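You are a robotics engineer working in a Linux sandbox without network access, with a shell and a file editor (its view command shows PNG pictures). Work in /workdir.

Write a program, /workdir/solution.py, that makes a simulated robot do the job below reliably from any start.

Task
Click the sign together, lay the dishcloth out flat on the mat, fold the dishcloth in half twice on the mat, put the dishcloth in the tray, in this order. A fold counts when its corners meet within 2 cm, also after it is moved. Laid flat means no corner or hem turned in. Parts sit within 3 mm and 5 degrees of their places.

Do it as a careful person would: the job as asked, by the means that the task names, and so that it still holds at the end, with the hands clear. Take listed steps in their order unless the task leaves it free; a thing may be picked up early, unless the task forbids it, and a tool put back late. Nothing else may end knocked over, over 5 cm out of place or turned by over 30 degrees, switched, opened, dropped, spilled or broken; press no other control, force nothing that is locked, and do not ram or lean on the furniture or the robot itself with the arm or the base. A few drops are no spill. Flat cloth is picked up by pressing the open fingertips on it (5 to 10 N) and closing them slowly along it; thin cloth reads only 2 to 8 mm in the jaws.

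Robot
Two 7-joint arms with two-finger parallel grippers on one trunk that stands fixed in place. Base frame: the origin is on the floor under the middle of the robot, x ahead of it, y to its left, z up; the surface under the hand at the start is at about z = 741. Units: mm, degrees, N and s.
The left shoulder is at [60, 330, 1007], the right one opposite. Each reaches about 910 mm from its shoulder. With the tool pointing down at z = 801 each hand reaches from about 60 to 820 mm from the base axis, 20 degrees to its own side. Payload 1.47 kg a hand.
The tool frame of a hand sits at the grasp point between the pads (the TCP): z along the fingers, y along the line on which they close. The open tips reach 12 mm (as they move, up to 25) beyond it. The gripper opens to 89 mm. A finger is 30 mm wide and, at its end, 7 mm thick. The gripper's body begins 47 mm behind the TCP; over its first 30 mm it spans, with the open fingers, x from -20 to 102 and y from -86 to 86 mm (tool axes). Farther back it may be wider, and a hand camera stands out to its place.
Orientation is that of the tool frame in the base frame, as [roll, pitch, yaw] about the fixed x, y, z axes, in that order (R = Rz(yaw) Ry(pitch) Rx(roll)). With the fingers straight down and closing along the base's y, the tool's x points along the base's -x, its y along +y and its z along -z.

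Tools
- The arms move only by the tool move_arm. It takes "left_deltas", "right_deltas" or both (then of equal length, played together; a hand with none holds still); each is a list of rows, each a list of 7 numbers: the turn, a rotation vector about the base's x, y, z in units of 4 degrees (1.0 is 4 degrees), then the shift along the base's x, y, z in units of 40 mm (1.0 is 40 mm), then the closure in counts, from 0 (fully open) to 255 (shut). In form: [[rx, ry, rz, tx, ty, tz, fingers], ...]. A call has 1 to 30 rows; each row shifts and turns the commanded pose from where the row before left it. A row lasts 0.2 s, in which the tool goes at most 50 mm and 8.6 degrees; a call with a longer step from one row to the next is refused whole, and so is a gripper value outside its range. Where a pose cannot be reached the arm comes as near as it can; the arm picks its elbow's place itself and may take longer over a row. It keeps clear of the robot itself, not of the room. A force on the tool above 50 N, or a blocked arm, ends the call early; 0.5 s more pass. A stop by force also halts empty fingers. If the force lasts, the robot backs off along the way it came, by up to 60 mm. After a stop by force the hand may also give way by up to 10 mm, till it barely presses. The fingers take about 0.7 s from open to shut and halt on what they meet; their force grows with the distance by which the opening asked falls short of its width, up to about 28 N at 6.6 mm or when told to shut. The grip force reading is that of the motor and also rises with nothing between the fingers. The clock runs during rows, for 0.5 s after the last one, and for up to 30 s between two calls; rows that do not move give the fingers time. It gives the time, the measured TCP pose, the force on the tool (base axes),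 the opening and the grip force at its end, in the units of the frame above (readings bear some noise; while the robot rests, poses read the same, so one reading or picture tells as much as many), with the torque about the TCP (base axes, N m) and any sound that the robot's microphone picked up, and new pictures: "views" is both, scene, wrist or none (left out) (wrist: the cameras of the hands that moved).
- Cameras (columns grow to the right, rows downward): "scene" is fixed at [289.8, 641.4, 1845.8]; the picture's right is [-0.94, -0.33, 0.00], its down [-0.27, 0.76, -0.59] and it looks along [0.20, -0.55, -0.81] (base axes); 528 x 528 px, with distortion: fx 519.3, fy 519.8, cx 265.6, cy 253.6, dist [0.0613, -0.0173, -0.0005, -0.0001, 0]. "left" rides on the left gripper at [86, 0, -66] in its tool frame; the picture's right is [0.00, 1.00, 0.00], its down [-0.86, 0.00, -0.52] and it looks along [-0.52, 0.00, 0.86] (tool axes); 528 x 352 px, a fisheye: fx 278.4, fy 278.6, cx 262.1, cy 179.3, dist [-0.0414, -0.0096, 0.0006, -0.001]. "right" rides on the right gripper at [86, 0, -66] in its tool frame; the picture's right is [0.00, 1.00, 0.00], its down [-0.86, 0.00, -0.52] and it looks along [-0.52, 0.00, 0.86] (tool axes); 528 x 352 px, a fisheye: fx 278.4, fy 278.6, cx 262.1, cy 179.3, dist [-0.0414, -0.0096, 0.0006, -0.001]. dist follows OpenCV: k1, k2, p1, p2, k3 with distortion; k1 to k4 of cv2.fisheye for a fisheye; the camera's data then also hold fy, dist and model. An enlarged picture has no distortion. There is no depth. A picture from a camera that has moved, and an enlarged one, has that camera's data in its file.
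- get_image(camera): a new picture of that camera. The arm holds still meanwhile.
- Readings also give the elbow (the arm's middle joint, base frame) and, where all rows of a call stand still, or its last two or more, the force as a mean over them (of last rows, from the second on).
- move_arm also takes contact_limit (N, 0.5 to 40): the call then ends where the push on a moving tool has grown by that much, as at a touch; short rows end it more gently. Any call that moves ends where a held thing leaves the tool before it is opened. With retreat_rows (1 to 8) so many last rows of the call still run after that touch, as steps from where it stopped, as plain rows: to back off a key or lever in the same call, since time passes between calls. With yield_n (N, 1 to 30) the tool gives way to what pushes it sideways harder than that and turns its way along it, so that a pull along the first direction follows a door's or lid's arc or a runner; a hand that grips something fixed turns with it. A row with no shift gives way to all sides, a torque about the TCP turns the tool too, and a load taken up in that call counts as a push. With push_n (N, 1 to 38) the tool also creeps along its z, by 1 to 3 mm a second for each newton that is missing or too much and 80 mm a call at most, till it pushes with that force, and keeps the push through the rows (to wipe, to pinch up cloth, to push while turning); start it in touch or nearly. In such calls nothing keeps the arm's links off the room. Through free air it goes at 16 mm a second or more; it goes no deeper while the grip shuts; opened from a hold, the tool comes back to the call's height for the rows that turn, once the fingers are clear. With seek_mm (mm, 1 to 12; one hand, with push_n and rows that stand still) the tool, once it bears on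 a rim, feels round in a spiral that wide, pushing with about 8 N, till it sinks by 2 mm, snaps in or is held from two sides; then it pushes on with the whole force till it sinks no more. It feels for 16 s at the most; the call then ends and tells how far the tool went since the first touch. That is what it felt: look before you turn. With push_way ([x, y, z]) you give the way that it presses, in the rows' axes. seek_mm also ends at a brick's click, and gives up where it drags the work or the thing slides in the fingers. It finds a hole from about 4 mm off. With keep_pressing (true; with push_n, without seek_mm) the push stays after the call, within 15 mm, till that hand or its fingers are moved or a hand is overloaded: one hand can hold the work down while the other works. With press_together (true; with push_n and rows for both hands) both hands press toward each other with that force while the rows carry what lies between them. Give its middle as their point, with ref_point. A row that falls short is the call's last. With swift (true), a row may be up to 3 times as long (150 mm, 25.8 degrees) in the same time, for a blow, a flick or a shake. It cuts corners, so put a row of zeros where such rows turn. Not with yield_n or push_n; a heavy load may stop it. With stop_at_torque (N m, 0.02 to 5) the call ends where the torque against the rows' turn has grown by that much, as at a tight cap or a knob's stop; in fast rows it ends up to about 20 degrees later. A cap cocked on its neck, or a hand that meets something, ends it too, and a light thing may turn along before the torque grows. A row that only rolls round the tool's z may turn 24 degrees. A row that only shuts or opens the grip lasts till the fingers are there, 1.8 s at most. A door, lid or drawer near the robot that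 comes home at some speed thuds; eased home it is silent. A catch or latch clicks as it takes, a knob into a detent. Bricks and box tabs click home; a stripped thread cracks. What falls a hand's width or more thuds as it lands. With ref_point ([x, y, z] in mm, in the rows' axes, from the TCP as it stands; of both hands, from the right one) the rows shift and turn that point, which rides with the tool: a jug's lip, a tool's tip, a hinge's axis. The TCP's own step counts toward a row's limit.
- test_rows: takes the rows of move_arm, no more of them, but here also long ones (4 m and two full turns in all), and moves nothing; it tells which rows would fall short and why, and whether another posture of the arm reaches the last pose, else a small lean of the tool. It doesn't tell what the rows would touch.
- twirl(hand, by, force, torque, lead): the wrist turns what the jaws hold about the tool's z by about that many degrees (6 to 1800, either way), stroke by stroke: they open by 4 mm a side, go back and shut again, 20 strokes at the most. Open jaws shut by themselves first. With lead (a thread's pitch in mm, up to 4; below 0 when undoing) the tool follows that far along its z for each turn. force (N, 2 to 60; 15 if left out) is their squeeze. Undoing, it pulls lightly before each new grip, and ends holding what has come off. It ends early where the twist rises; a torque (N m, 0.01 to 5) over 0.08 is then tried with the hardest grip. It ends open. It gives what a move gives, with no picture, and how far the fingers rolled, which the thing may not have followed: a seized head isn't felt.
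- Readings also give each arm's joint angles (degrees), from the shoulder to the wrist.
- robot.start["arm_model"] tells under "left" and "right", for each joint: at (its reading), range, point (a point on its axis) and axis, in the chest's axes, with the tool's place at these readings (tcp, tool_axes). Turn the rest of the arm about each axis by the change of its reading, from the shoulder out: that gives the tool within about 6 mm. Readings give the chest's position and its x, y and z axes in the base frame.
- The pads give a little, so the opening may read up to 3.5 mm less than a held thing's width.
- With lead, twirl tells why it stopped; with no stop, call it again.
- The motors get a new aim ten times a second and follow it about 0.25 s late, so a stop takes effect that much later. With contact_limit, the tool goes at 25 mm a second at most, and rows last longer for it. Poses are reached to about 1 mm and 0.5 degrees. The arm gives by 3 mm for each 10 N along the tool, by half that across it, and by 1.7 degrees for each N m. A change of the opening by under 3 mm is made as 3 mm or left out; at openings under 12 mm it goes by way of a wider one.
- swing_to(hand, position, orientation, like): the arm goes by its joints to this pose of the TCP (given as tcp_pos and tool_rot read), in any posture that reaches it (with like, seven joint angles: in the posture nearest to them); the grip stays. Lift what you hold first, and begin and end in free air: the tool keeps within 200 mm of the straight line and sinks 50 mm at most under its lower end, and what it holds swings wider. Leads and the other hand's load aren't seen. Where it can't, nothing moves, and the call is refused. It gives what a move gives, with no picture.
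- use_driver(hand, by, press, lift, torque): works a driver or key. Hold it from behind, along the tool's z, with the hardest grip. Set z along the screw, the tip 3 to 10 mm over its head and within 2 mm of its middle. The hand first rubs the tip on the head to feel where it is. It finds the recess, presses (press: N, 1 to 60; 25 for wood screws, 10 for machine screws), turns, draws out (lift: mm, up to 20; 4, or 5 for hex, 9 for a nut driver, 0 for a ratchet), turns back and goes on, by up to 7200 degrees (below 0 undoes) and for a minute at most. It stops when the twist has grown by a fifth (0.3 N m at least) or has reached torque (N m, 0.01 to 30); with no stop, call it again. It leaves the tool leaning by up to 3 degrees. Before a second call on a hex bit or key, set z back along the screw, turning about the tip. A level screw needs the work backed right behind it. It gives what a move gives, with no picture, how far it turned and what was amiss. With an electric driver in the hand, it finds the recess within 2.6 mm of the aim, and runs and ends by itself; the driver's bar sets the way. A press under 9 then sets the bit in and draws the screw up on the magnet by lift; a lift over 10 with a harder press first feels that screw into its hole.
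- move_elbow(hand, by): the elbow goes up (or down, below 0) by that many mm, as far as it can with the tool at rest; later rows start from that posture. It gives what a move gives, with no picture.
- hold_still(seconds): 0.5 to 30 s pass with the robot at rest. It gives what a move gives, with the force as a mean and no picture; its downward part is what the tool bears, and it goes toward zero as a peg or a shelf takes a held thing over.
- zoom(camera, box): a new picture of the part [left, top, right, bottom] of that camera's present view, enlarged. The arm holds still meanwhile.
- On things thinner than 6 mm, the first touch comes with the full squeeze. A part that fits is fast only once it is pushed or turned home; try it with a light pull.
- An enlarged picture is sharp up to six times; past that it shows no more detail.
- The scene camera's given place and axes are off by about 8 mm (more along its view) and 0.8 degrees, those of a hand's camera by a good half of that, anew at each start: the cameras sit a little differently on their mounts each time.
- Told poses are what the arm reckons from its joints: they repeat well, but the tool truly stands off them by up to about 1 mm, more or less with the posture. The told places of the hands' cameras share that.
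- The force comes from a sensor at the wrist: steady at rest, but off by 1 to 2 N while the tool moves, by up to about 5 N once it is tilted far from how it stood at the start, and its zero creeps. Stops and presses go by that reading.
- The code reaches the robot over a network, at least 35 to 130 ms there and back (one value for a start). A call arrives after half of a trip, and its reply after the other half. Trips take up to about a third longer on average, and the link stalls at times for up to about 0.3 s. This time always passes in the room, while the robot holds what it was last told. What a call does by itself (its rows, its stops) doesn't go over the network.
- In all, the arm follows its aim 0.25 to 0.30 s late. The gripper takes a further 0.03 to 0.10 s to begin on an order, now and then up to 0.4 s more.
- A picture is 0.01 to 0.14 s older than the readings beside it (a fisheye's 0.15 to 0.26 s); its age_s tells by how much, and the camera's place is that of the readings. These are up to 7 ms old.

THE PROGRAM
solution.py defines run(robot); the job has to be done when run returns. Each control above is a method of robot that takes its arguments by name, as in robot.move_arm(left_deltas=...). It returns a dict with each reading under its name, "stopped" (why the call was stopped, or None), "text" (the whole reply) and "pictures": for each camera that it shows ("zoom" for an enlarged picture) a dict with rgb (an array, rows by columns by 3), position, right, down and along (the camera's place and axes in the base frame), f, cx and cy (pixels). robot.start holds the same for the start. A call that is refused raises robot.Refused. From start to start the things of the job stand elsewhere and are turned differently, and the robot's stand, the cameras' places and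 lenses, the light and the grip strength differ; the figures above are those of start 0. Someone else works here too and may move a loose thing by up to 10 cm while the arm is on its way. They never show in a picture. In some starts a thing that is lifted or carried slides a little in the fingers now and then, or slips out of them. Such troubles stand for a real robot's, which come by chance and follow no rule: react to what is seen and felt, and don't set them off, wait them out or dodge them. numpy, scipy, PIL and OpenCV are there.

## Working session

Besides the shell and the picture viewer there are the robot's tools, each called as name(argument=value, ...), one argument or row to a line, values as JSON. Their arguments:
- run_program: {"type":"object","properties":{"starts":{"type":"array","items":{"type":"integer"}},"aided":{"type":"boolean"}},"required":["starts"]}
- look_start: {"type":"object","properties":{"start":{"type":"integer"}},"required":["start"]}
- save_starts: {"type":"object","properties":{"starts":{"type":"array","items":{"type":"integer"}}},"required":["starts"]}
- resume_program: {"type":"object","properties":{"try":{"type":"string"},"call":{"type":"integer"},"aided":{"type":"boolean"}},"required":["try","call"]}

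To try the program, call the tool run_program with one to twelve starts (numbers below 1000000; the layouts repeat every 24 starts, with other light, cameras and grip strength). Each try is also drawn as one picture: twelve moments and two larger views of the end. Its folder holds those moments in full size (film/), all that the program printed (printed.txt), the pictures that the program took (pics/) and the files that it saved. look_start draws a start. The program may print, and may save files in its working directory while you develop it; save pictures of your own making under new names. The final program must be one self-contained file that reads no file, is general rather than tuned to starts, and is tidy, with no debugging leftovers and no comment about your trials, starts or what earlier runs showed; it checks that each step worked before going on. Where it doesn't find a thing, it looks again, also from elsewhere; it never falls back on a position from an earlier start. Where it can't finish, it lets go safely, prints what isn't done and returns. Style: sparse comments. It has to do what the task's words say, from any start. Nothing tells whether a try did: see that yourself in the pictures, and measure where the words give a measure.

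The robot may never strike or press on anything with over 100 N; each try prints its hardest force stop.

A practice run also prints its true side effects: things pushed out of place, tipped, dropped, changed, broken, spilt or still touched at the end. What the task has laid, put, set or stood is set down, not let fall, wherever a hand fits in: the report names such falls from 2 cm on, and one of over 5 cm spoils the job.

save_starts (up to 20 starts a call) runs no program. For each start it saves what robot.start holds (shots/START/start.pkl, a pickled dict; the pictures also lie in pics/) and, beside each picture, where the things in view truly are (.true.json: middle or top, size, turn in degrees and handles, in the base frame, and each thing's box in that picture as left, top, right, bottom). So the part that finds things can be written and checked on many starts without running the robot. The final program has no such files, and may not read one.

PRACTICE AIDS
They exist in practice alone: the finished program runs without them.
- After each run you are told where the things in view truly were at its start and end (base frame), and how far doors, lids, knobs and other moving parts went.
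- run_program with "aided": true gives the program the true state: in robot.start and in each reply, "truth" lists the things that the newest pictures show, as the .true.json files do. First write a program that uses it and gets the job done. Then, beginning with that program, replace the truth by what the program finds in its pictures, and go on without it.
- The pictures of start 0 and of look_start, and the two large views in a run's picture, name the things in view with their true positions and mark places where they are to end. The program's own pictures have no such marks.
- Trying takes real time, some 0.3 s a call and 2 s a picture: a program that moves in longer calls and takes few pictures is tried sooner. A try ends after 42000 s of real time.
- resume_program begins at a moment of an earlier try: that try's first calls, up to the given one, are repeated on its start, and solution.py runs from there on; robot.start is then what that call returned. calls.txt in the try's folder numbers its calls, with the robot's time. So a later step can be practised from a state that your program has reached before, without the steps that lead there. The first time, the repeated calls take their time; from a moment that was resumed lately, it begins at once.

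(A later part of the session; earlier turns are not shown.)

```bash
cd /workdir && sed -n 1000,1500p solution.py
```

```text
            return share(evidence, footprint([piece @ R.T], int(norm(piece[0]) / CELL) + 2))

        return self.best(score, self.best(score, yaws)[2] + np.arange(-2, 2.1, 0.5))

    def find(self, kind, allowed, disturbed):
        """Score and pose for each way in which such a part may lie, the likeliest first."""
        found = [(self.spot(kind, R, allowed), handicap) for R, handicap in kind.lies if disturbed or kind is not Card or not handicap]
        return [way[0] for way in sorted(found, key=lambda way: way[1] - way[0][0])]

    def spot(self, kind, R, allowed):
        """Score and pose of the likeliest part of this kind that lies in orientation R, at any yaw."""
        model = kind(Z * 0, R)
        pieces = placed(model.solid, -model.centre, R)
        floor, top, raised = np.vstack(pieces)[:, 2].min(), np.vstack(pieces)[:, 2].max(), kind.raised * model.upright
        cuts = [(self.layer(kind.shade, round(TABLE + raised + (top - floor) * level)),
                 [piece * kind.core for piece in pieces if piece[:, 2].min() <= floor + (top - floor) * level <= piece[:, 2].max()])
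                for level in kind.levels]
        clutter = 0.5 * self.layer("cloth", 741) + self.layer("brown", 750) if kind is Post else 0

        def score(spin):
            masks = [footprint(placed(cut, 0, spin), 44) for _, cut in cuts]
            around = grown(masks[0], 20) & ~grown(masks[0], 10)
            inside = np.mean([share(layer, mask) for (layer, _), mask in zip(cuts, masks)], 0)
            return (inside - share(0.7 * cuts[0][0] + clutter, around)) * allowed

        value, p, yaw = self.best(score, range(0, 360 if kind is Frame else 180, 10))
        return value, (p + Z * (raised - floor) - turn(Z, yaw) @ model.centre, turn(Z, yaw) @ R)


def look_over(rig, shift=0):
    """Wide pictures of the whole table, each with the camera that took it."""
    views = {}
    for hand in rig.hands:
        hand.other.park()
        hand.grip(89)
        for place in OUTLOOKS[hand.side]:
            place = at(place, TABLE) + shift * Y - abs(shift) * X
            R = tool(0 if place[0] > 560 else hand.outward(place), 31)
            hand.go(hand.eye.pose(place, R, 390), R)
            views[hand.eye.wide()] = hand.eye
    return views


def find_furniture(rig, chart):
    """Places the table's edges, the mat, the leaflet and the carton."""
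    table, paper = chart.layer("table", 741), chart.layer("paper", 741)
    rig.low, rig.high = np.percentile(chart.grid[grown(grown(table > 0.5, -8), 8)], (0.05, 99.95), axis=0)
    sure, p, yaw = chart.slab(chart.layer("mat", 741) - table, (330, 460), range(-16, 17, 4))
    rig.mat = at(p, MAT), yaw

    def foot_line(R):
        bands = ([block((0, 24), (-210, 210), (0,))], [block((-20, 0), (-210, 210), (0,))],
                 [block((0, 24), (212 * s, 240 * s), (0,)) for s in (1, -1)])
        return sum(share(layer, footprint(placed(band, 0, R), 130)) for layer, band in zip((paper, table, table / 2), bands))

    upright, p, yaw = chart.best(foot_line, range(-40, 41, 2))
    if sure < 0.5 or upright < 1.5:
        raise Failed("the mat and the leaflet are not in sight")
    R = turn(Z, yaw)
    rig.fixtures = {"leaflet": [Box(p + R @ (96 + 46 * s, 0, 133), R @ turn(Y, -19 * s), (12, 424, 284)) for s in (-1, 1)]}
    brown = largest(grown(grown(chart.layer("brown", 810) > 0.5, -25), 25))
    if brown.any():
        middle, size, yaw = cv2.minAreaRect(np.float32(chart.grid[brown]))
        rig.fixtures["carton"] = [Box(at(middle, TABLE + 58), turn(Z, yaw), (*np.maximum(np.add(size, 30), 200), 116))]


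def walls(tray):
    """The tray's flared walls, each in three bands."""
    leans, boxes = np.array([45, 32]), []
    for axis, sign, depth in itertools.product((0, 1), (1, -1), (11, 32, 53)):
        half = tray.half[:2] - 1.5 - depth * sin(leans) / cos(leans)
        boxes.append(Box(tray.centre + Z * (32 - depth) + tray.R[:, axis] * sign * half[axis], tray.R @ turn((Y, -X)[axis], sign * leans[axis]),
                         np.where(np.arange(3) == axis, 6, (*(2 * half), 22 / cos(leans[axis])))))
    return boxes


def find_tray(rig, chart):
    evidence = chart.layer("tray", 803) - chart.layer("table", 803) - chart.layer("mat", 803)
    evidence -= chart.grid[..., 1] > rig.mat[0][1] - 150
    sure, p, yaw = chart.slab(evidence, (406, 274), range(-90, 90, 4))
    if sure < 0.3:
        raise Failed("the tray is not in sight")
    rig.tray = Box(p + Z * 32, turn(Z, yaw), (412, 280, 64))
    rig.fixtures["tray"] = walls(rig.tray)


def mask_known(rig, chart, sought=None):
    """Covers all that is known in the pictures and returns the cells in which a part could be."""
    lettering = Box(rig.mat[0] - heading(rig.mat[1]) * 141, turn(Z, rig.mat[1]), (16, 120, 1))
    floor = Box(at(rig.tray.centre, TABLE), rig.tray.R, (290, 200, 1))
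    for view, free in zip(chart.views, chart.free):
        ground = view.onto(np.indices(view.size).T, TABLE)[..., :2]
        free &= ((ground > rig.low + 10) & (ground < rig.high - 10)).all(-1)
    for box in itertools.chain([lettering, floor], *(boxes for name, boxes in rig.fixtures.items()
                                                     if name != "block" or type(sought) is not Card)):
        chart.cover([box.lattice()], 4)
    for part in rig.parts:
        if not part.stands_on(sought):
            chart.cover(part.pieces(), 2)
    allowed = ((chart.grid > rig.low + 25) & (chart.grid < rig.high - 25)).all(-1)
    return allowed & (rig.fixtures["leaflet"][0].distance(np.dstack([chart.grid, np.full(allowed.shape, TABLE)])) > 4)


def find_parts(rig, views):
    """Adds the parts that are not accounted for, leaving out places where a closer look has shown nothing."""
    chart = Chart(views, rig.low, rig.high)
    free = mask_known(rig, chart) * np.clip(1.25 - norm(chart.grid - rig.mat[0][:2]) / 1500, 0, 1)
    for kind, count in KIT:
        allowed = free.copy()
        for part in rig.doubted:
            allowed *= (norm(chart.grid - part.centre[:2]) > 30) | (type(part) is not kind)
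        for _ in range(count - len(rig.all(kind))):
            sure, pose = chart.find(kind, allowed, rig.disturbed)[0]
            if sure > 0.33:
                rig.parts.append(kind(*pose))
                chart.cover(rig.parts[-1].pieces(), 6)


def settle_on(rig, part, views, reach):
    """Fits a part that rests on the table; returns the share of its outline that the pictures confirm."""
    lean, rise = 3 if type(part) is Card and part.in_block else 0, 0.3 if views[0].mount.any() else 5
    return measure(rig, part, views, (reach, reach, rise), (lean, 0, reach),
                   [r for r in (12, 8, 5, 3, 2, 1, 0.6) if r <= 1.5 * reach], turn(Z, bearing(part.R[:, 0])))


def best_fit(rig, part, sighting, view):
    """Support and pose of the part near a rough sighting; a partial fit, as of a half-hidden part, serves as a new sighting."""
    fits = []
    for _ in range(3):
        for guess in sighting.guesses():
            part.place(*guess)
            fits.append((settle_on(rig, part, [view], 6) - 0.17 * (type(part) is Post and part.upright), part.pose))
        support, pose = max(fits, key=lambda way: way[0])
        former, sighting = sighting, type(part)(*pose)
        if not 0.35 < support < 0.8 or norm(sighting.centre - former.centre) < 4:
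            break
    return support, pose


def recognise(rig, part, eye):
    """Searches for the part around its last place and measures it."""
    kind, before = type(part), part.pose
    chart = Chart([eye.wide()], part.centre - 170, part.centre + 170)
    nearness = np.clip(1.1 - norm(chart.grid - part.centre[:2]) / 400, 0, 1)
    found = chart.find(kind, mask_known(rig, chart, part) * nearness, rig.disturbed)
    if found[0][0] < 0.25:
        return False
    sightings = [kind(p, R @ turn(Z, 180) if kind is Foot and R[:, 0] @ part.R[:, 0] < 0 else R)
                 for sure, (p, R) in found[:None if rig.disturbed else 1] if sure > 0.25]
    view = eye.zoom(sightings[0].centre, 170)
    support, pose = max((best_fit(rig, part, sighting, view) for sighting in sightings), key=lambda way: way[0])
    part.confirmed = support > 0.63
    part.place(*(pose if part.confirmed else before))
    if part.confirmed:
        part.read(view)
        chart.cover(part.pieces(), 3)
        cloth = grown(grown(chart.layer("cloth", TABLE + 5) > 0.5, -6), 6)
        part.touches_cloth = (cloth & (norm(chart.grid - part.centre[:2]) < 30)).sum() > 10
        if kind is Card and part.in_block:
            rig.fixtures["block"] = [Box(at(part.p, TABLE + 10), turn(Z, bearing(part.R[:, 0])), (76, 28, 20))]
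    return part.confirmed


def inspect(rig, part, anew=True):
    """Looks at a part from close by, from several places if need be, and anew if it lies far off; tells whether it is there."""
    hands = sorted((hand for hand in rig.hands if not hand.held), key=lambda hand: norm(part.p - hand.chain.shoulder))
    tried, expected = [], part.centre
    for hand in hands:
        spots = hand.eye.vantages(part.centre, hand.outward(part.p) + np.arange(-70, 71, 35), (20, 35, 50, 65), (250,), alone=True)

        def drawback(spot):
            camera = spot[0] + spot[1] @ hand.eye.place
            ray = unit(part.centre - camera)
            hidden = np.any([box.hides(camera, part.pieces()[0], 4) for box in neighbours(rig, part)], 0).mean()
            askance = abs(abs(ray @ part.R[:, 1]) - part.facing) * (abs(part.R[2, 1]) < 0.5)
            return (spot[3] + 8 * (1 + ray[2]) + 12 * askance + 15 * hidden
                    + sum(max(0, 40 - norm(turn_between(R, spot[1]))) for R in tried) / 4)

        for _ in range(min(len(spots), 3 - len(tried))):
            spot = min(spots, key=drawback)
            tried.append(spot[1])
            hand.other.park()
            hand.grip(89)
            hand.go(*spot[:3])
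            if recognise(rig, part, hand.eye):
                return not anew or norm(part.centre - expected) < 70 or inspect(rig, part, False)
    return False


def take_stock(rig, views, kinds):
    """Finds parts in the wide pictures and keeps those of these kinds only if a closer look bears them out."""
    for _ in range(4):
        find_parts(rig, views)
        wrong = [part for kind in kinds for part in rig.all(kind) if not (part.host or part.confirmed or inspect(rig, part))]
        rig.doubted += wrong
        rig.parts = [part for part in rig.parts if part not in wrong]
        if not wrong:
            return


def votes(rig, kind, view):
    """What each pixel says for or against a part of this kind along its ray.

    What known things hide does not count against it, and a ground that may have its shade counts less for it.
    """
    colours, mat = shades(view), Box(rig.mat[0], turn(Z, rig.mat[1]), (340, 470, 1))
    top = block(*np.transpose([rig.low, rig.high]), (TABLE,))
    ground = view.onto(np.indices(view.size).T, TABLE)
    doubtful = ((ground < top[0] - Z) | (ground > top[-1] + Z)).any(-1)
    doubtful |= stencil(view, [box.lattice() for name in ("leaflet", "carton") for box in rig.fixtures.get(name, [])], 2)
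    match = matches(colours, kind.shade) | matches(colours, "grey") & (mat.distance(ground) > 3) & (kind is Frame)
    known = [piece for part in rig.parts for piece in part.pieces()] + [box.lattice() for box in rig.fixtures.get("block", [])]
    alike = [piece for part in rig.parts if part.shade == kind.shade for piece in part.pieces()]
    return np.where(match, 1 - 0.6 * doubtful, -2.0 * ~stencil(view, known, 1)) * ~stencil(view, alike, 2) * ~own_hand(view, 5)


class Hull:
    """For each cell of space, how far the pictures agree on a part of this kind there."""

    def __init__(self, rig, kind, views, low, high, cell):
        self.foot, self.kind, self.low, self.cell = rig.all(Foot)[0], kind, at(np.maximum(low[:2], rig.low + 20), TABLE + 1), cell
        spans = [np.arange(a, b, cell) for a, b in zip(self.low, at(np.minimum(high[:2], rig.high - 20), TABLE + 200))]
        self.grid = np.stack(np.meshgrid(*spans, indexing="ij"), -1)
        total = sum(cv2.remap(np.float32(votes(rig, kind, view)), np.float32(view.project(self.grid)).reshape(len(self.grid), -1, 2),
                              None, cv2.INTER_LINEAR) for view in views)
        self.values, leaflet = np.clip(total / 3, -1, 1).reshape(self.grid.shape[:3]), rig.fixtures["leaflet"][0]
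        live, self.gaps = self.values > -1, np.full(self.values.shape, 99.0)
        self.gaps[live] = rig.clearance(np.pad(self.grid[live], ((0, 0), (0, 1)))[:, None])
        behind = (self.grid - leaflet.centre) @ leaflet.R
        self.values[(self.gaps < -2) | (behind[..., 0] > 0) & (np.abs(behind[..., 1]) < 220)] = -1

    def at(self, points):
        """The agreement at these points, and how far they are from anything that could bear the part."""
        cells = np.rint((points - self.low) / self.cell).astype(int)
        inside = np.clip(cells, 0, np.subtract(self.values.shape, 1))
        index = tuple(np.moveaxis(inside, -1, 0))
        return np.where((cells == inside).all(-1), self.values[index], -1), self.gaps[index]

    def tumbled(self):
        """Scores and poses of the part in any orientation, found by letting random ones climb."""
        rng, model = np.random.default_rng(0), self.kind(0 * Z, np.eye(3))
        points, seeds = model.marrow(), self.grid[self.values > 0.35]
        if not len(seeds):
            return []

        def score(centres, turns):
            values, gaps = self.at(np.einsum("nij,kj->nki", turns.as_matrix(), points) + centres[:, None])
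            return values.mean(1) - np.clip(gaps.min(1) - 6, 0, 40) / 40 - norm((centres - self.foot.p)[:, :2]) / 2000

        turns = Rotation.from_quat(rng.normal(size=(20000, 4)))
        centres = rng.choice(seeds, len(turns)) - turns.apply(rng.choice(points, len(turns)))
        scores = score(centres, turns)
        for spread in np.repeat((8, 5, 3, 2, 1), 12):
            best = scores.argsort()[-int(80 * spread):]
            centres, turns, scores = centres[best], turns[best], scores[best]
            moved = centres + rng.normal(0, spread / 2, centres.shape)
            turned = Rotation.from_rotvec(rng.normal(0, spread / 50, centres.shape)) * turns
            now = score(moved, turned)
            better = now > scores
            centres[better], scores[better] = moved[better], now[better]
            turns = Rotation.from_quat(np.where(better[:, None], turned.as_quat(), turns.as_quat()))
        return [(value, (centre - R @ model.centre, R)) for value, centre, R in zip(scores, centres, turns.as_matrix())]

    def perched(self):
        """Scores and poses of a post that stands on the foot; only its top shows."""
        places = block(range(-50, 51, 2), range(-24, 25, 2), (14,)) @ self.foot.R.T + self.foot.p
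        scores = self.at(places[:, None] + barrel([(6, 60), (3, 60), (2, 68)]))[0].mean(1)
        return [(scores.max(), (places[scores.argmax()], np.eye(3)))]

    def likeliest(self, count):
        """The best few poses that differ from each other, as parts."""
        found = []
        for score, pose in sorted(self.tumbled() + (self.perched() if self.kind is Post else []), key=lambda way: -way[0]):
            part = self.kind(*pose)
            if score > 0.1 and all(norm(part.centre - other.centre) > 8 or abs(part.R[:, 2] @ other.R[:, 2]) < 0.9 for other in found):
                found.append(part)
                if len(found) == count:
                    break
        return found


def circle(rig, point):
    """Wide and enlarged pictures of a place from up to four different sides."""
    wides, zooms, rays = [], [], []
    for hand in sorted(rig.hands, key=lambda hand: -norm(point - hand.chain.shoulder)):
        spots = hand.eye.vantages(point, hand.outward(point) + np.arange(-90, 91, 30), (10, 30, 50, 65), (250,), alone=True)
        spots = [(spot, unit(point - spot[0] - spot[1] @ hand.eye.place)) for spot in spots]
        for _ in range(min(len(spots), 4 - len(rays) if rays or norm(point - hand.chain.shoulder) < norm(point - hand.other.chain.shoulder) else 2)):
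            spot, ray = min(spots, key=lambda way: way[0][3] / 40 - min((norm(way[1] - ray) for ray in rays), default=0) + 0.5 * way[1][2])
            rays.append(ray)
            with contextlib.suppress(Failed):
                hand.other.park()
                hand.grip(89)
                hand.go(*spot[:3])
                wides.append(hand.eye.wide())
                zooms.append(hand.eye.zoom(point, 170))
    return wides, zooms


def examine(rig, kind, centre, expected=()):
    """Looks from several sides for a part that rests at this place in whatever way; adds and returns it if it is there."""
    (wides, zooms), foot, fits = circle(rig, centre), rig.all(Foot)[0], []
    if not wides:
        return None
    if expected:
        settle_on(rig, foot, zooms, 4)
    hull = Hull(rig, kind, wides, centre - 90, centre + 90, 2.5)
    for sighting in (*expected, *hull.likeliest(3)):
        for part in (kind(*guess) for guess in sighting.guesses()[:None if kind is Post else 1]):
            rig.parts.append(part)
            support = measure(rig, part, zooms, (4, 4, 4), (5, 5, 5))
            fits.append((support + 0.2 * hull.at(part.marrow() @ part.R.T + part.centre)[0].mean(), rig.parts.pop()))
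    support, part = max(fits, key=lambda way: way[0], default=(0, None))
    if support < 0.58:
        return None
    part.read(max(zooms, key=lambda view: abs(view.axes[2] @ part.R[:, 1])))
    part.confirmed = True
    rig.parts.append(part)
    return part


def hunt(rig, kind, views):
    """Searches the table for a part that has come to rest in some odd way, leaning or lying on other things."""
    table = Hull(rig, kind, views, rig.low, rig.high, 5)
    for _ in range(3):
        rough = table.likeliest(1)
        if not rough or examine(rig, kind, rough[0].centre):
            return
        table.values[norm(table.grid - rough[0].centre) < 45] = -1


def survey(rig):
    """Charts the table and calibrates both cameras on the sign's foot."""
    views = {}
    for shift in (0, 60, -60):
        views.update(look_over(rig, shift))
        try:
            chart = Chart(list(views))
            find_furniture(rig, chart)
            find_tray(rig, chart)
            take_stock(rig, list(views), [Foot])
            for foot, hand in itertools.product(rig.all(Foot), rig.hands):
                if not hand.eye.calibrated:
                    calibrate(hand, foot)
        except Failed as why:
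            print(f"Looking again: {why}.")
        if all(hand.eye.calibrated for hand in rig.hands):
            break
        rig.parts, rig.doubted = [], []
    else:
        raise Failed("the things on the table were not found")
    chart = Chart([view.mounted(eye.mount) for view, eye in views.items()])
    find_furniture(rig, chart)
    find_tray(rig, chart)
    rig.parts = rig.all(Foot)
    take_stock(rig, chart.views, [kind for kind, _ in KIT])


# ---------------------------------------------------------------- choosing grips

HOVER = 50.0


def compose(pose, local):
    return pose[0] + pose[1] @ local[0], pose[1] @ local[1]


def opening_for(width):
    return float(np.clip(width + 15, 28, 89))


def effort(hand, grips, poses, part=None):
    """How hard each grip is in each pose, infinite if impossible: as the part is taken, or as the given part is held."""
    cost, free = np.full((len(grips), len(poses)), np.inf), []
    for (i, grip), (j, pose) in itertools.product(enumerate(grips), enumerate(poses)):
        p, R = compose(pose, grip.hold if part else grip.take)
        if norm(p - 240 * R[:, 2] - hand.chain.shoulder) > 760 or R[2, 2] > -0.1:
            continue
        back = HOVER * (Z if part else grip.back)
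        balls = hand.shape(p + np.outer((0, 0.4, 1), back), np.tile(R, (3, 1, 1)), opening_for(grip.width))
        above = balls[0, :, 2] - balls[0, :, 3] - TABLE
        gap = hand.rig.clearance(balls, [part], floor=False).min()
        if gap > 2 and above.min() > -1 and above[balls[0, :, 3] > 8].min() > 5:
            free.append((i, j, p, R, back, max(0, 6 - gap) / 2))
    if free:
        i, j, p, R, back, tight = map(np.array, zip(*free))
        q, strain = hand.chain.postures(p, R)
        strain = np.maximum(strain, hand.chain.solve(p + back, R, q, relax=0)[1])
        clear = hand.rig.clearance(hand.chain.links(q), [part]) > 10
        cost[i, j] = np.where((strain < 25) & clear, strain + tight, np.inf)
    return cost


def best_few(hand, grips, cost, count):
    order = np.argsort(cost)[:min(count, np.isfinite(cost).sum())]
    return hand, [grips[i] for i in order], np.array(cost)[order]


def cheapest(ways, poses, part):
    """For each pose, the (cost, hand, grip) that brings the part there best."""
    best = [(np.inf, None, None)] * len(poses)
    for hand, grips, cost in ways:
        total = effort(hand, grips, poses, part) + cost[:, None]
        for j in range(len(poses) if grips else 0):
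            if total[:, j].min() < best[j][0]:
                best[j] = total[:, j].min(), hand, grips[total[:, j].argmin()]
    return best


def seating(hand, part, grips, seats, count):
    """The few of these grips that bring the part to one of its seats most easily."""
    return best_few(hand, grips, effort(hand, grips, seats, part).min(1) + [grip.drawback for grip in grips], count)


def plan(rig, part, seats, spot):
    """Hand, grip, pose and whether that is a seat or only a step toward one on the spot; None if no hand can take the part."""
    grips, rests = part.grips(), part.rests(spot)
    costs = [effort(hand, grips, [part.pose])[:, 0] + [grip.drawback for grip in grips] for hand in rig.hands]

    def takes(suitable, count):
        return [best_few(hand, grips, np.where(suitable, cost, np.inf), count) for hand, cost in zip(rig.hands, costs)]

    plans = [(*way, pose, True) for way, pose in zip(cheapest(takes([grip.firm for grip in grips], 20), seats, part), seats)]
    if min(way[0] for way in plans) > 9 and rests:
        finals = [grip for grip in type(part)(*rests[0]).grips() if grip.firm and grip.drawback < 2]
        onward = [seating(hand, part, finals, seats, 4) for hand in rig.hands]
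        rise = np.array([rests[0][1][2] @ grip.hold[1] for grip in grips])
        first = cheapest(takes((rise[:, 0] > -0.7) & (rise[:, 2] < -0.45), 8), rests, part)
        for (cost, hand, grip), then, pose in zip(first, cheapest(onward, rests, part), rests):
            plans.append((0.6 * (cost + then[0]) + 5, hand, grip, pose, False))
    if min(way[0] for way in plans) > 25 and rests:
        shifts = part.shifts(spot)
        plans += [(25 + cost, hand, grip, pose, False) for (cost, hand, grip), pose in zip(cheapest(takes(True, 8), shifts, part), shifts)]
    best = min(plans, key=lambda way: way[0])
    return best[1:] if best[0] < 60 else None


def carrying(card, pinched, goal):
    """The track on which a tool, given in the card's frame, lifts the flat card and brings it to the goal."""
    (p, R), spin = card.pose, turn_between(card.R, goal[1])
    high, end = card.centre + Z * 60, Card(*goal).centre
    way = [(card.centre + Z * z, R) for z in (0, 3, 8, 16, 28, 44, 60)]
    way += [(high + (end - high) * t, Rotation.from_rotvec(spin * t, degrees=True).as_matrix() @ R)
            for t in ease(int(6 + max(norm(spin) / 3, norm(end - high) / 10)))]
    return [compose((centre - R[:, 2] * card.height / 2, R), pinched) for centre, R in way]


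def plan_hand_over(rig, card, seats, spot):
    """Stances of the giving and the taking hand, the place where they meet, the new grip and its seat; None if there are none."""
    (p, R), top, goals, pinches, offers = card.pose, bearing(card.R[:, 2]), [], [], []
    for shift, spin in itertools.product((0 * Y, 90 * Y, -90 * Y), range(-180, 180, 30)):
        held_out = turn(heading(top + spin - 90), 20) @ turn(Z, spin) @ R
        goals.append((spot + shift + Z * 85 - held_out[:, 2] * card.height / 2, held_out))
    for spin, tilt in ((0, 14), (0, 25), (180, -14), (180, -25), (0, -12), (180, 12)):
        axes = tool(top + spin, tilt)
        pinches.append((R.T @ (card.centre - p - axes[:, 2] * tip(84) + axes[:, 0] * 15 * np.sign(tilt)), R.T @ axes))
    finals = [grip for grip in Card(0 * Z, np.eye(3)).grips() if np.allclose(grip.take[1], grip.hold[1])]
    for hand in rig.hands:
        for (cost, _, grip), goal in zip(cheapest([seating(hand, card, finals, seats, 12)], goals, card), goals):
            offers += [(cost + norm(turn_between(R, goal[1])) / 40 + norm(goal[0] - p) / 150, hand, grip, goal)] if grip else []
    for _, taker, grip, goal in sorted(offers, key=lambda offer: offer[0])[:25]:
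        takes = stances(taker, [[compose(goal, grip.hold)]], 28, 0, 1, [card])
        gives = stances(taker.other, [carrying(card, pinched, goal) for pinched in pinches], 89, np.array([0, 0, 0, 0, 3, 3]), 9, [card], 1)
        with contextlib.suppress(Failed):
            pair = best_pair([give._replace(bodies=give.bodies[-1:]) for give in gives], takes, 25)
            return *pair, goal, grip, seats[effort(taker, [grip], seats, card)[0].argmin()]
    return None


def pressing_poses(hand, part):
    """Places, orientations and drawbacks with which the nearly shut fingertips can come to bear on the part; a post lies between them."""
    post, body, poses = type(part) is Post, part.pieces()[0], []
    length, spots = bearing(part.R[:, 2 if post else 0]), block((0, 22, -22), (0, 17, -17) if type(part) is Card else (0,), (0,))
    for spin, tilt, roll in itertools.product(range(0, 360, 180 if post else 30), (0, 25, -25, 45, -45, 60), (0, 20, -20, 35, -35, 50, -50)):
        R = tool(length + spin, tilt, roll)
        tips = block((-15, 15), (0,) if post else (-12, 12), (tip(10),)) @ R.T
        touch = np.average(tips, 0, np.exp(-tips[:, 2] / 2)) + post * turn(Z, length + spin) @ (0, 7 * sin(roll), 4 * abs(sin(roll)))
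        awkward = abs(tilt) / 10 + abs(roll) / 6 + 6 * (abs(tilt) > 30 and type(part) is Card)
        poses += [(at(body.mean(0), body[:, 2].max()) + turn(Z, length) @ spot - touch, R, norm(spot) / 10 + awkward)
                  for spot in spots if R[2, 2] < -0.42]
    p, R, cost = map(np.array, zip(*poses))
    for back in (0, 20, 40, 60):
        balls = hand.shape(p + lead(R) * back, R, 10)
        free = (hand.rig.clearance(balls, [part], floor=False) > 1) & ((balls[..., 2] - balls[..., 3])[:, balls[0, :, 3] > 8].min(1) > TABLE + 5)
        p, R, cost = p[free], R[free], cost[free]
        if not len(p):
            return p, R, cost
    few = cost.argsort()[np.unique(np.linspace(0, len(p) - 1, 250).astype(int))]
    few = few[hand.chain.postures(p[few], R[few])[1] < 15]
    return p[few], R[few], cost[few]


def way_out(rig, part, spot):
    """The stance in which the fingertips draw the part to where it lies freer."""
    shifts = np.array([heading(yaw) * length for yaw in range(0, 360, 10) for length in (45, 85, 125)])
    steps = np.linspace(0, shifts, 13).swapaxes(0, 1)
    gaps = rig.clearance(part.balls() + np.pad(steps, ((0, 0), (0, 0), (0, 1)))[:, :, None], [part], floor=False)
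    ends = part.centre + shifts
    merit = np.minimum(gaps[:, -1], 70) - norm(ends - spot) / 4 - sum(np.maximum(0, 60 - norm(ends - place)) for place in rig.dragged)
    possible = (gaps.min(1) > np.minimum(gaps[:, 0], 6) - 1.5) & ((ends[:, :2] > rig.low + 60) & (ends[:, :2] < rig.high - 60)).all(1)
    starts = {hand: pressing_poses(hand, part) for hand in rig.hands}
```

```bash
cd /workdir && sed -n 1500,1930p solution.py
```

```text
    starts = {hand: pressing_poses(hand, part) for hand in rig.hands}
    for margin, i in itertools.product((7, 1), sorted(np.flatnonzero(possible), key=lambda i: -merit[i])[:40]):
        choices = []
        for hand, (places, tools, cost) in starts.items():
            fit = (np.abs(tools[:, 2, 1]) < 0.4) | (np.abs(tools[:, :, 1] @ unit(shifts[i])) < 0.2) | (type(part) is not Post)
            for step in steps[i, ::-3]:
                balls = hand.shape(places[fit] + step, tools[fit], 10)
                balls[..., 3] += (margin - 1) * (balls[..., 3] > 8)
                fit[fit] = rig.clearance(balls, [part], floor=False) > 1
            few = np.flatnonzero(fit)[:25]
            tracks = [[(p + step, R) for step in steps[i]] for p, R in zip(places[few], tools[few])]
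            choices += stances(hand, tracks, 10, cost[few], 7, [part], 1) if tracks else []
        if choices:
            rig.dragged += [part.centre, ends[i]]
            return easiest(choices)
    raise Failed(f"no hand can get at the {part.name}")


# ---------------------------------------------------------------- handling the parts

SEATS = ((Post, Foot, (32, 0, 14)), (Post, Foot, (-32, 0, 14)), (Frame, Foot, (0, 0, 74)),
         (Card, Frame, (0, 0, 17)), (Clip, Card, (0, 0, 50)))
SEARCH = ((0, 0), (0, 1), (0, -1), (1.3, 0), (-1.3, 0), (0, 2), (0, -2), (0, 3.1), (0, -3.1), (0, 4.2), (0, -4.2))


def locate(rig, kind):
    """A loose part of this kind; if one is missing the table is searched again, and from under the cloth."""
    for shift in (0, 60, -60, None):
        loose = sorted((part for part in rig.all(kind) if not part.host), key=lambda part: part.fumbled)
        if any(part.touches_cloth for part in loose[:1]) and kind is not Card:
            uncover(rig)
        for part in loose:
            if not (part.confirmed or inspect(rig, part)):
                rig.parts.remove(part)
                rig.strayed = True
        if len(rig.all(kind)) == dict(KIT)[kind]:
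            if loose[0].touches_cloth and kind is not Card and not rig.uncovered:
                return locate(rig, kind)
            return loose[0]
        if shift is None:
            raise Hopeless(f"the {kind.__name__.lower()} was not found")
        if shift == 60 or not (shift or rig.strayed):
            uncover(rig)
        rig.doubted, views = [], list(look_over(rig, shift))
        take_stock(rig, views, [kind])
        if len(rig.all(kind)) < dict(KIT)[kind] and rig.strayed:
            hunt(rig, kind, views)


def look_again(hand, part):
    """Measures a part from the place where the hand waits to take it."""
    part.confirmed, part.fumbled, hand.rig.fumbles = False, part.fumbled + 1, hand.rig.fumbles + 1
    if settle_on(hand.rig, part, [hand.eye.zoom(part.centre, 130)], 4) < max(0.3, 0.82 - 0.2 * hand.rig.fumbles):
        raise Failed(f"the {part.name} has been moved")


def take_hold(hand, part, width, hold, back=Z):
    """Counts the part as held if the fingers have shut to its width; if not they open and draw back."""
    if not -4.5 < hand.width - width < 2.5 or hand.width < 0.3:
        hand.grip(opening_for(width))
        hand.move(hand.aim_p + back * HOVER)
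        part.missed += 1
        raise Failed(f"the {part.name} was not gripped")
    R = hand.R @ hold[1].T
    part.place(hand.p - R @ hold[0], R, holder=hand)
    hand.held, hand.squeezed, hand.rig.fumbles = part, float(hand.width), 0


def pick(hand, part, grip):
    p, R = compose(part.pose, grip.take)
    hand.other.park()
    hand.grip(opening_for(grip.width))
    hand.go(p + grip.back * HOVER, R)
    look_again(hand, part)
    p, R = compose(part.pose, grip.take)
    hand.move(p + grip.back * 35, R, rest=1)
    hand.play(hand.line(p, step=5), contact_limit=5)
    if (hand.p - p) @ grip.back < 3:
        hand.grip(0)
    take_hold(hand, part, grip.width, grip.hold, grip.back)
    hand.move(hand.aim_p + grip.back * 18, step=4)
    hand.move(hand.aim_p + grip.back * (HOVER - 18), step=12)


def hand_over(card, give, take, goal, grip):
    """One hand pinches the flat card by its ends, with a corner of each fingertip, and holds it out for the other to take by its faces."""
    giver, taker, (p, R) = give.hand, take.hand, give.track[0]
    pinched = card.R.T @ (p - card.p), card.R.T @ R
    taker.park()
    taker.grip(opening_for(grip.width))
    giver.grip(89)
    giver.go(p + lead(R) * 60, R, give.posture)
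    look_again(giver, card)
    (low, R), *track = carrying(card, pinched, goal)
    giver.home_in(low + Z * 5, R)
    giver.play([(None, None, None)] * 8, push_n=8, push_way=DOWN)
    giver.play([(None, None, w) for w in (85, 81, 77, 73, 0, 0, 0, 0)], push_n=8, push_way=DOWN)
    take_hold(giver, card, 84, pinched)
    try:
        together([giver], [[(p, R, None) for p, R in track]])
        p, R = take.track[0]
        taker.go(p + lead(R) * 60, R, take.posture)
        still_held(giver)
        measure(giver.rig, card, [giver.eye.zoom(card.centre, 130)], (0.5, 1, 3), (8, 1, 1), axes=card.R)
        p, R = compose(card.pose, grip.hold)
        taker.move(p + lead(R) * 35, R)
        taker.move(p, step=6, rest=1)
        taker.grip(0)
        take_hold(taker, card, grip.width, grip.hold, -R[:, 2])
    except Failed:
        if giver.held:
            still_held(giver)
            giver.play(giver.line(at(giver.aim_p, low[2]), step=5), contact_limit=2.5)
            let_go(giver, (at(card.p, MAT), card.R))
        raise
    giver.held = None
    giver.grip(89)
    giver.move(giver.aim_p - giver.aim_R[:, 2] * 80, step=10)
    giver.park()
    taker.play(taker.line(taker.aim_p + Z * 90, step=12))


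def lose(hand, part, how):
    """Gives a part up as fallen from where it last was."""
    part.fallen, part.confirmed, hand.rig.strayed = True, False, True
    part.place(at(part.p, TABLE), turn(Z, hand.outward(part.p) + 90))
    raise Failed(f"the {part.name} {how}")


def still_held(hand):
    if hand.width < hand.squeezed - min(2, hand.squeezed / 2):
        part, hand.held = hand.held, None
        lose(hand, part, "slipped out of the fingers")


def tool_for(hand, pose):
    """The pose of the tool that brings the held part to this pose."""
    p, R = hand.held.local
    return pose[0] - pose[1] @ R.T @ p, pose[1] @ R.T


def let_go(hand, pose, host=None):
    hand.grip(opening_for(hand.squeezed))
    part, hand.held = hand.held, None
    part.place(*pose, host=host)
    top = max(piece[:, 2].max() for piece in part.pieces())
    hand.move(at(hand.aim_p, max(hand.aim_p[2] + HOVER, top + 40)), step=12)


def set_down(hand, pose):
    p, R = tool_for(hand, pose)
    hand.go(p + Z * HOVER, R)
    still_held(hand)
    part = hand.held
    if not hand.play(hand.line(p + Z * 14, step=5), contact_limit=5):
        hand.play(hand.line(p - Z * 3, step=3), contact_limit=2.5)
    part.confirmed, part.fumbled = abs(hand.p[2] - p[2]) < 4 and type(part) is Post, 0
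    let_go(hand, pose)


def watch(hand, point):
    """Brings the other camera to look at the point along this hand's closing line; returns the cameras that see it."""
    watcher = hand.other
    watcher.grip(89)
    spots = watcher.eye.vantages(point, watcher.outward(point) + np.arange(-60, 61, 20), (50, 65, 78), (270, 340), 8)
    arm = hand.body(hand.q[None], hand.width)[0]
    arm = arm[arm[:, 3] > 10]

    def drawback(spot):
        camera = spot[0] + spot[1] @ watcher.eye.place
        line = np.linspace(camera, point, 12)[:-1, None]
        gap = (norm(line - arm[:, :3]) - arm[:, 3]).min()
        return (spot[3] + 12 * (1 - abs(unit(point - camera) @ hand.R[:, 1])) + max(0, 30 - gap) / 4
                + max(0, 45 - watcher.room(spot[2][None], 89)[0]) / 4)

    for spot in sorted(spots, key=drawback)[:3]:
        try:
            watcher.go(*spot[:3])
            return [hand.eye, watcher.eye.agreeing_with(hand.eye)]
        except Failed:
            continue
    return [hand.eye]


def find_in_fingers(hand, views):
    """Measures the held part, which may have slid or turned between the pads; returns the share of its outline that is seen."""
    part, (p, R), fits = hand.held, hand.held.pose, []
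    for twist, slid in itertools.product((0, 10, -10, 22, -22, 34, -34), (0, 8, 16)):
        if fits and fits[0][0] > 0.93 or abs(twist) > 10 and max(fits, key=lambda way: way[0])[0] > 0.6:
            break
        spin = turn(hand.R[:, 1], twist)
        part.place(hand.p + spin @ (p - hand.p) - Z * slid, spin @ R, hand)
        fits.append((measure(hand.rig, part, views, (4, 0.5, 4), (0.3, 4, 0.3), axes=hand.R) + 0.08 * (not fits), part.pose))
    support, pose = max(fits, key=lambda way: way[0])
    part.place(*(pose if support > 0.45 else (p, R)), hand)
    return support


def sight_in(hand, eyes, foot, host):
    """Measures the held part and the sign with both cameras; along the sign the watching one alone compares the two."""
    rig, part = hand.rig, hand.held
    near = [eye.zoom(part.centre, 140) for eye in eyes]
    if find_in_fingers(hand, near) <= 0.45:
        raise Failed(f"the {part.name} is not seen in the fingers")
    whole = [eye.zoom((foot.centre + host.centre) / 2, 170 + host.p[2] - TABLE) for eye in eyes]
    if settle_on(rig, foot, whole, 6) < (0.35 if foot.confirmed else 0.5):
        raise Failed("the foot has been moved")
    if host is not foot:
        measure(rig, host, [eye.zoom(host.centre, 140) for eye in eyes], (0, 0.7, 0.7), (0.7, 0.3, 0.5), (3, 2, 1, 0.6), host.R)
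    if type(part) in (Card, Clip):
        for thing, views in ((part, near), (foot, whole)):
            measure(rig, thing, views[-1:], (2, 0, 0), (0, 0, 0), (3, 2, 1, 0.6), foot.R)


def has_slid(hand, eyes):
    """Measures the held part again; tells whether it has come to sit differently in the fingers."""
    part, (p, R) = hand.held, hand.held.pose
    still_held(hand)
    support = find_in_fingers(hand, [eye.zoom(part.centre, 140) for eye in eyes])
    if support > 0.7 and (abs(part.p[2] - p[2]) > 2.5 or norm(turn_between(R, part.R)) > 3):
        return True
    part.place(p, R, hand)
    return False


def feel_in(hand, eyes, pose, axes):
    """Lowers the held part at places around its seat till it enters; returns the force before that, or None if the part has slid."""
    rig, part, clicks, zero = hand.rig, hand.held, hand.rig.clicks, hand.force
    (p, R), stops, resists = tool_for(hand, pose), [], part.resists
    if hand.play(hand.line(p + Z * (part.travel + 5), step=2.5), contact_limit=4):
        if rig.clicks > clicks:
            return zero
        if has_slid(hand, eyes):
            return None
        raise Failed(f"the {part.name} meets something above its seat")
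    for along, across in SEARCH[:7 if type(part) is Card else None]:
        hand.home_in(p + axes @ (along, across, 0) + Z * (part.travel + 5), R)
        zero = hand.force
        hand.play(hand.line(hand.aim_p - Z * (part.travel + 6), step=2), contact_limit=3)
        if hand.p[2] > p[2] + resists and rig.clicks == clicks:
            bear_down(hand, zero, 6, p[2])
        if hand.p[2] < p[2] + resists or rig.clicks > clicks:
            return zero
        stops.append(hand.p[2] - p[2])
        resists = part.resists + max(0, np.median(stops) - part.travel - 2) * (len(stops) > 1)
        if len(stops) % 3 == 2 and has_slid(hand, eyes):
            return None
    raise Failed(f"the {part.name} does not go in")


def click_in(hand, foot, host, seat):
    """Fits the held part into its seat, which is given in the host's frame."""
    rig, part = hand.rig, hand.held
    p, R = tool_for(hand, compose(host.pose, seat))
    hand.other.park()
    hand.go(p + Z * HOVER, R)
    still_held(hand)
    eyes = watch(hand, (part.centre + compose(host.pose, seat)[0]) / 2)
    sight_in(hand, eyes, foot, host)
    pose, clicks = compose(host.pose, seat), rig.clicks
    p, R = tool_for(hand, pose)
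    hand.move(p + Z * HOVER, R)
    for _ in range(3):
        if (zero := feel_in(hand, eyes, pose, host.R)) is not None:
            break
    else:
        raise Failed(f"the {part.name} keeps sliding in the fingers")
    home = rig.clicks > clicks or bear_down(hand, zero, part.takes, tool_for(hand, pose)[0][2] - 5)
    let_go(hand, pose, host)
    if not home:
        press_home(rig, part)


def bear_down(hand, zero, limit, lowest):
    """Pushes straight down till a click is heard or the limit is reached, then eases off; tells whether it got so far.

    Under load the arm gives outward and pitches, which would jam the part; each step takes that back.
    """
    p, R, aim_R, clicks = hand.p, hand.R, hand.aim_R, hand.rig.clicks
    way = -Z - 0.27 * heading(hand.outward(p))
    for _ in range(20):
        sideways = at(0.3 * (hand.force - zero) + (p - hand.p) * (0.3 if hand.held else 1), 0)
        step = (hand.aim_p + min(3.5, limit / 3) * way + sideways, R @ hand.R.T @ hand.aim_R, None)
        stopped = hand.play([step, (None, None, None)])
        home = hand.rig.clicks > clicks or (hand.force - zero)[2] > limit
        if home or stopped or hand.p[2] < lowest:
            break
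    hand.play(hand.line(hand.p, aim_R, rows=4))
    return home


def press_home(rig, part):
    """Presses on the part with the shut fingertips, or their lower edge where the tool leans; tells whether it is felt to be home."""
    top, lift, ways = part.p + part.R[:, 2] * part.crown, Z * (part.height - part.crown + 30), []
    tilts = np.repeat((0, 15, 30), 4)
    tools = np.array([tool(bearing(part.R[:, 0]) + spin, tilt) for spin, tilt in zip(itertools.cycle((0, 90, 180, 270)), tilts)])
    places = top - tools[:, :, 2] * tip(0) + tools[:, :, 0] * 14 * (tilts > 0)[:, None]
    for hand in rig.hands:
        q, strain = hand.chain.postures(places, tools)
        strain = np.maximum(strain, hand.chain.solve(places + lift, tools, q, relax=0)[1])
        cost = strain + tilts / 5 + 100 * (hand.room(q, 0, [other for other in rig.parts if other.host], alone=True) < 5)
        cost += 50 * (part.crown < part.height) * (np.abs(tools[:, :, 0] @ part.R[:, 0]) > 0.5) * (tilts > 0)
        ways.append((cost.min(), hand, places[cost.argmin()], tools[cost.argmin()]))
    _, hand, p, R = min(ways, key=lambda way: way[0])
    hand.other.park()
    hand.grip(0)
    hand.go(p + lift, R)
    hand.home_in(p + Z * 14, R)
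    zero = hand.force
    hand.play(hand.line(hand.aim_p - Z * 17, step=3), contact_limit=3)
    home = bear_down(hand, zero, 38, p[2] - 6) and hand.p[2] < p[2] + 1.5
    hand.move(p + lift)
    return home


def proudness(rig, part):
    """How far a fitted part stands above its seat; None if it is not seen there."""
    foot = rig.all(Foot)[0]
    seat, place = part.local, foot.local
    hands = sorted(rig.hands, key=lambda hand: norm(part.p - hand.chain.shoulder))
    for hand in hands:
        spots = hand.eye.vantages(part.centre, hand.outward(part.p) + np.arange(-40, 41, 20), (50, 65), (260,), alone=True)
        for spot in sorted(spots, key=lambda spot: spot[3] + 6 * abs(spot[1][:, 0] @ foot.R[:, 0]) - 4 * spot[1][2, 2])[:1]:
            hand.other.park()
            hand.grip(89)
            hand.go(*spot[:3])
            views = [hand.eye.zoom((part.centre + foot.centre) / 2, 150 + part.p[2] - TABLE)]
            rig.parts.remove(part)
            if settle_on(rig, foot, views, 4) < 0.6:
                settle_on(rig, foot, views, 8)
            rig.parts.append(part)
            support = measure(rig, part, views, (1.5, 0.5, 5), (0.5, 1.5, 0.5), axes=part.R)
            proud, part.local, foot.local = part.local[0][2] - seat[0][2], seat, place
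            if support > 0.5:
                return proud
    return None


def back_off(rig):
    """Takes both hands up and away from whatever they are close to."""
    for hand in rig.hands:
        hand.aim_p, hand.aim_R = hand.p, hand.R
        if hand.held is None and hand.opening < 20:
            hand.grip(45)
        if hand.room(hand.q[None], hand.width, alone=True)[0] < 25:
            hand.play(hand.line(hand.p + Z * 60, step=12))


def free_spot(rig):
    spots = np.array([rig.mat[0] + (dx, dy, 0) for dx in (0, -70, 60) for dy in (-40, -130, 40)])
    return spots[np.minimum(rig.clearance(np.c_[spots, np.zeros(len(spots))][:, None], floor=False), 130).argmax()]


def make_sure(rig, part):
    """Looks at a fitted part and presses it home if it stands proud; tells whether it is seen in its seat."""
    for attempt in range(3):
        proud = proudness(rig, part)
        if proud is None or proud < 2:
            return proud is not None
        if press_home(rig, part) and attempt:
            return True
    raise Hopeless(f"the {part.name} does not go home")


def fetch(rig, part, seat):
    """Gets the part into a hand and returns the pose in which that hand can seat it, or else takes a step toward that."""
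    seats, spot = [(seat[0], seat[1] @ turn(Z, spin)) for spin in part.spins], free_spot(rig)
    if way := part.missed < 2 and plan(rig, part, seats, spot):
        hand, grip, pose, final = way
        pick(hand, part, grip)
        return pose if final else set_down(hand, pose)
    if way := part.missed < 2 and type(part) is Card and part.flat and plan_hand_over(rig, part, seats, spot):
        hand_over(part, *way[:-1])
        return way[-1]
    part.confirmed, part.missed = False, 0
    for foot in rig.all(Foot):
        if norm(part.centre - foot.p) < 200:
            inspect(rig, foot)
    stance = way_out(rig, part, spot)
    slide([stance], 10)
    before = part.pose
    part.place(part.p + stance.track[-1][0] - stance.track[0][0], part.R)
    if not inspect(rig, part):
        part.place(*before)
    return None


def look_on_sign(rig, part, p, R):
    """Looks for a part that has fallen at its seat; it may have dropped in or, if it is the card, stick there askew."""
    kind = type(part)
    expected = [kind(p + Z * up, R) for up in (0, part.travel / 2, part.travel)]
    askew = [R @ turn(Y, twist) for twist in (32, -32) if kind is Card]
    rig.parts.remove(part)
    if not examine(rig, kind, expected[0].centre, expected + [kind(expected[1].centre - A[:, 2] * part.height / 2, A) for A in askew]):
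        rig.parts.append(part)


def dropped_in(rig, kind, host, seat):
    """Presses home a loose part that is known to sit in its seat; tells whether there was one."""
    for part in rig.all(kind):
        if part.confirmed and not (part.host or part.holder) and part.sits_in(*compose(host.pose, seat)):
            part.place(*compose(host.pose, seat), host=host)
            felt = press_home(rig, part)
            if not (make_sure(rig, part) or felt):
                lose(rig.right, part, "is not in its place")
            return True
    return False


def mount(rig, kind, host, place):
    """Gets one part into its place on the host, picking up from wherever a failed attempt has left off."""
    foot, seat, troubles = rig.all(Foot)[0], (np.array(place, float), np.eye(3)), 0
    foot.confirmed = False
    for _ in range(18):
        hand = next((hand for hand in rig.hands if hand.held), None)
        try:
            for part in rig.all(kind):
                if part.host and norm(part.local[0] - place) < 10:
                    if make_sure(rig, part):
                        return
                    lose(rig.right, part, "is not in its place")
                fallen, part.fallen = part.fallen, False
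                if fallen and norm((part.p - compose(host.pose, seat)[0])[:2]) < 30:
                    look_on_sign(rig, part, *compose(host.pose, seat))
            if hand:
                still_held(hand)
                if not inspect(rig, foot) or troubles % (4 if kind is Card else 2) == 0:
                    put_aside(hand)
                    if not (foot.confirmed or inspect(rig, foot)):
                        raise Failed("the foot was not found")
                    continue
```

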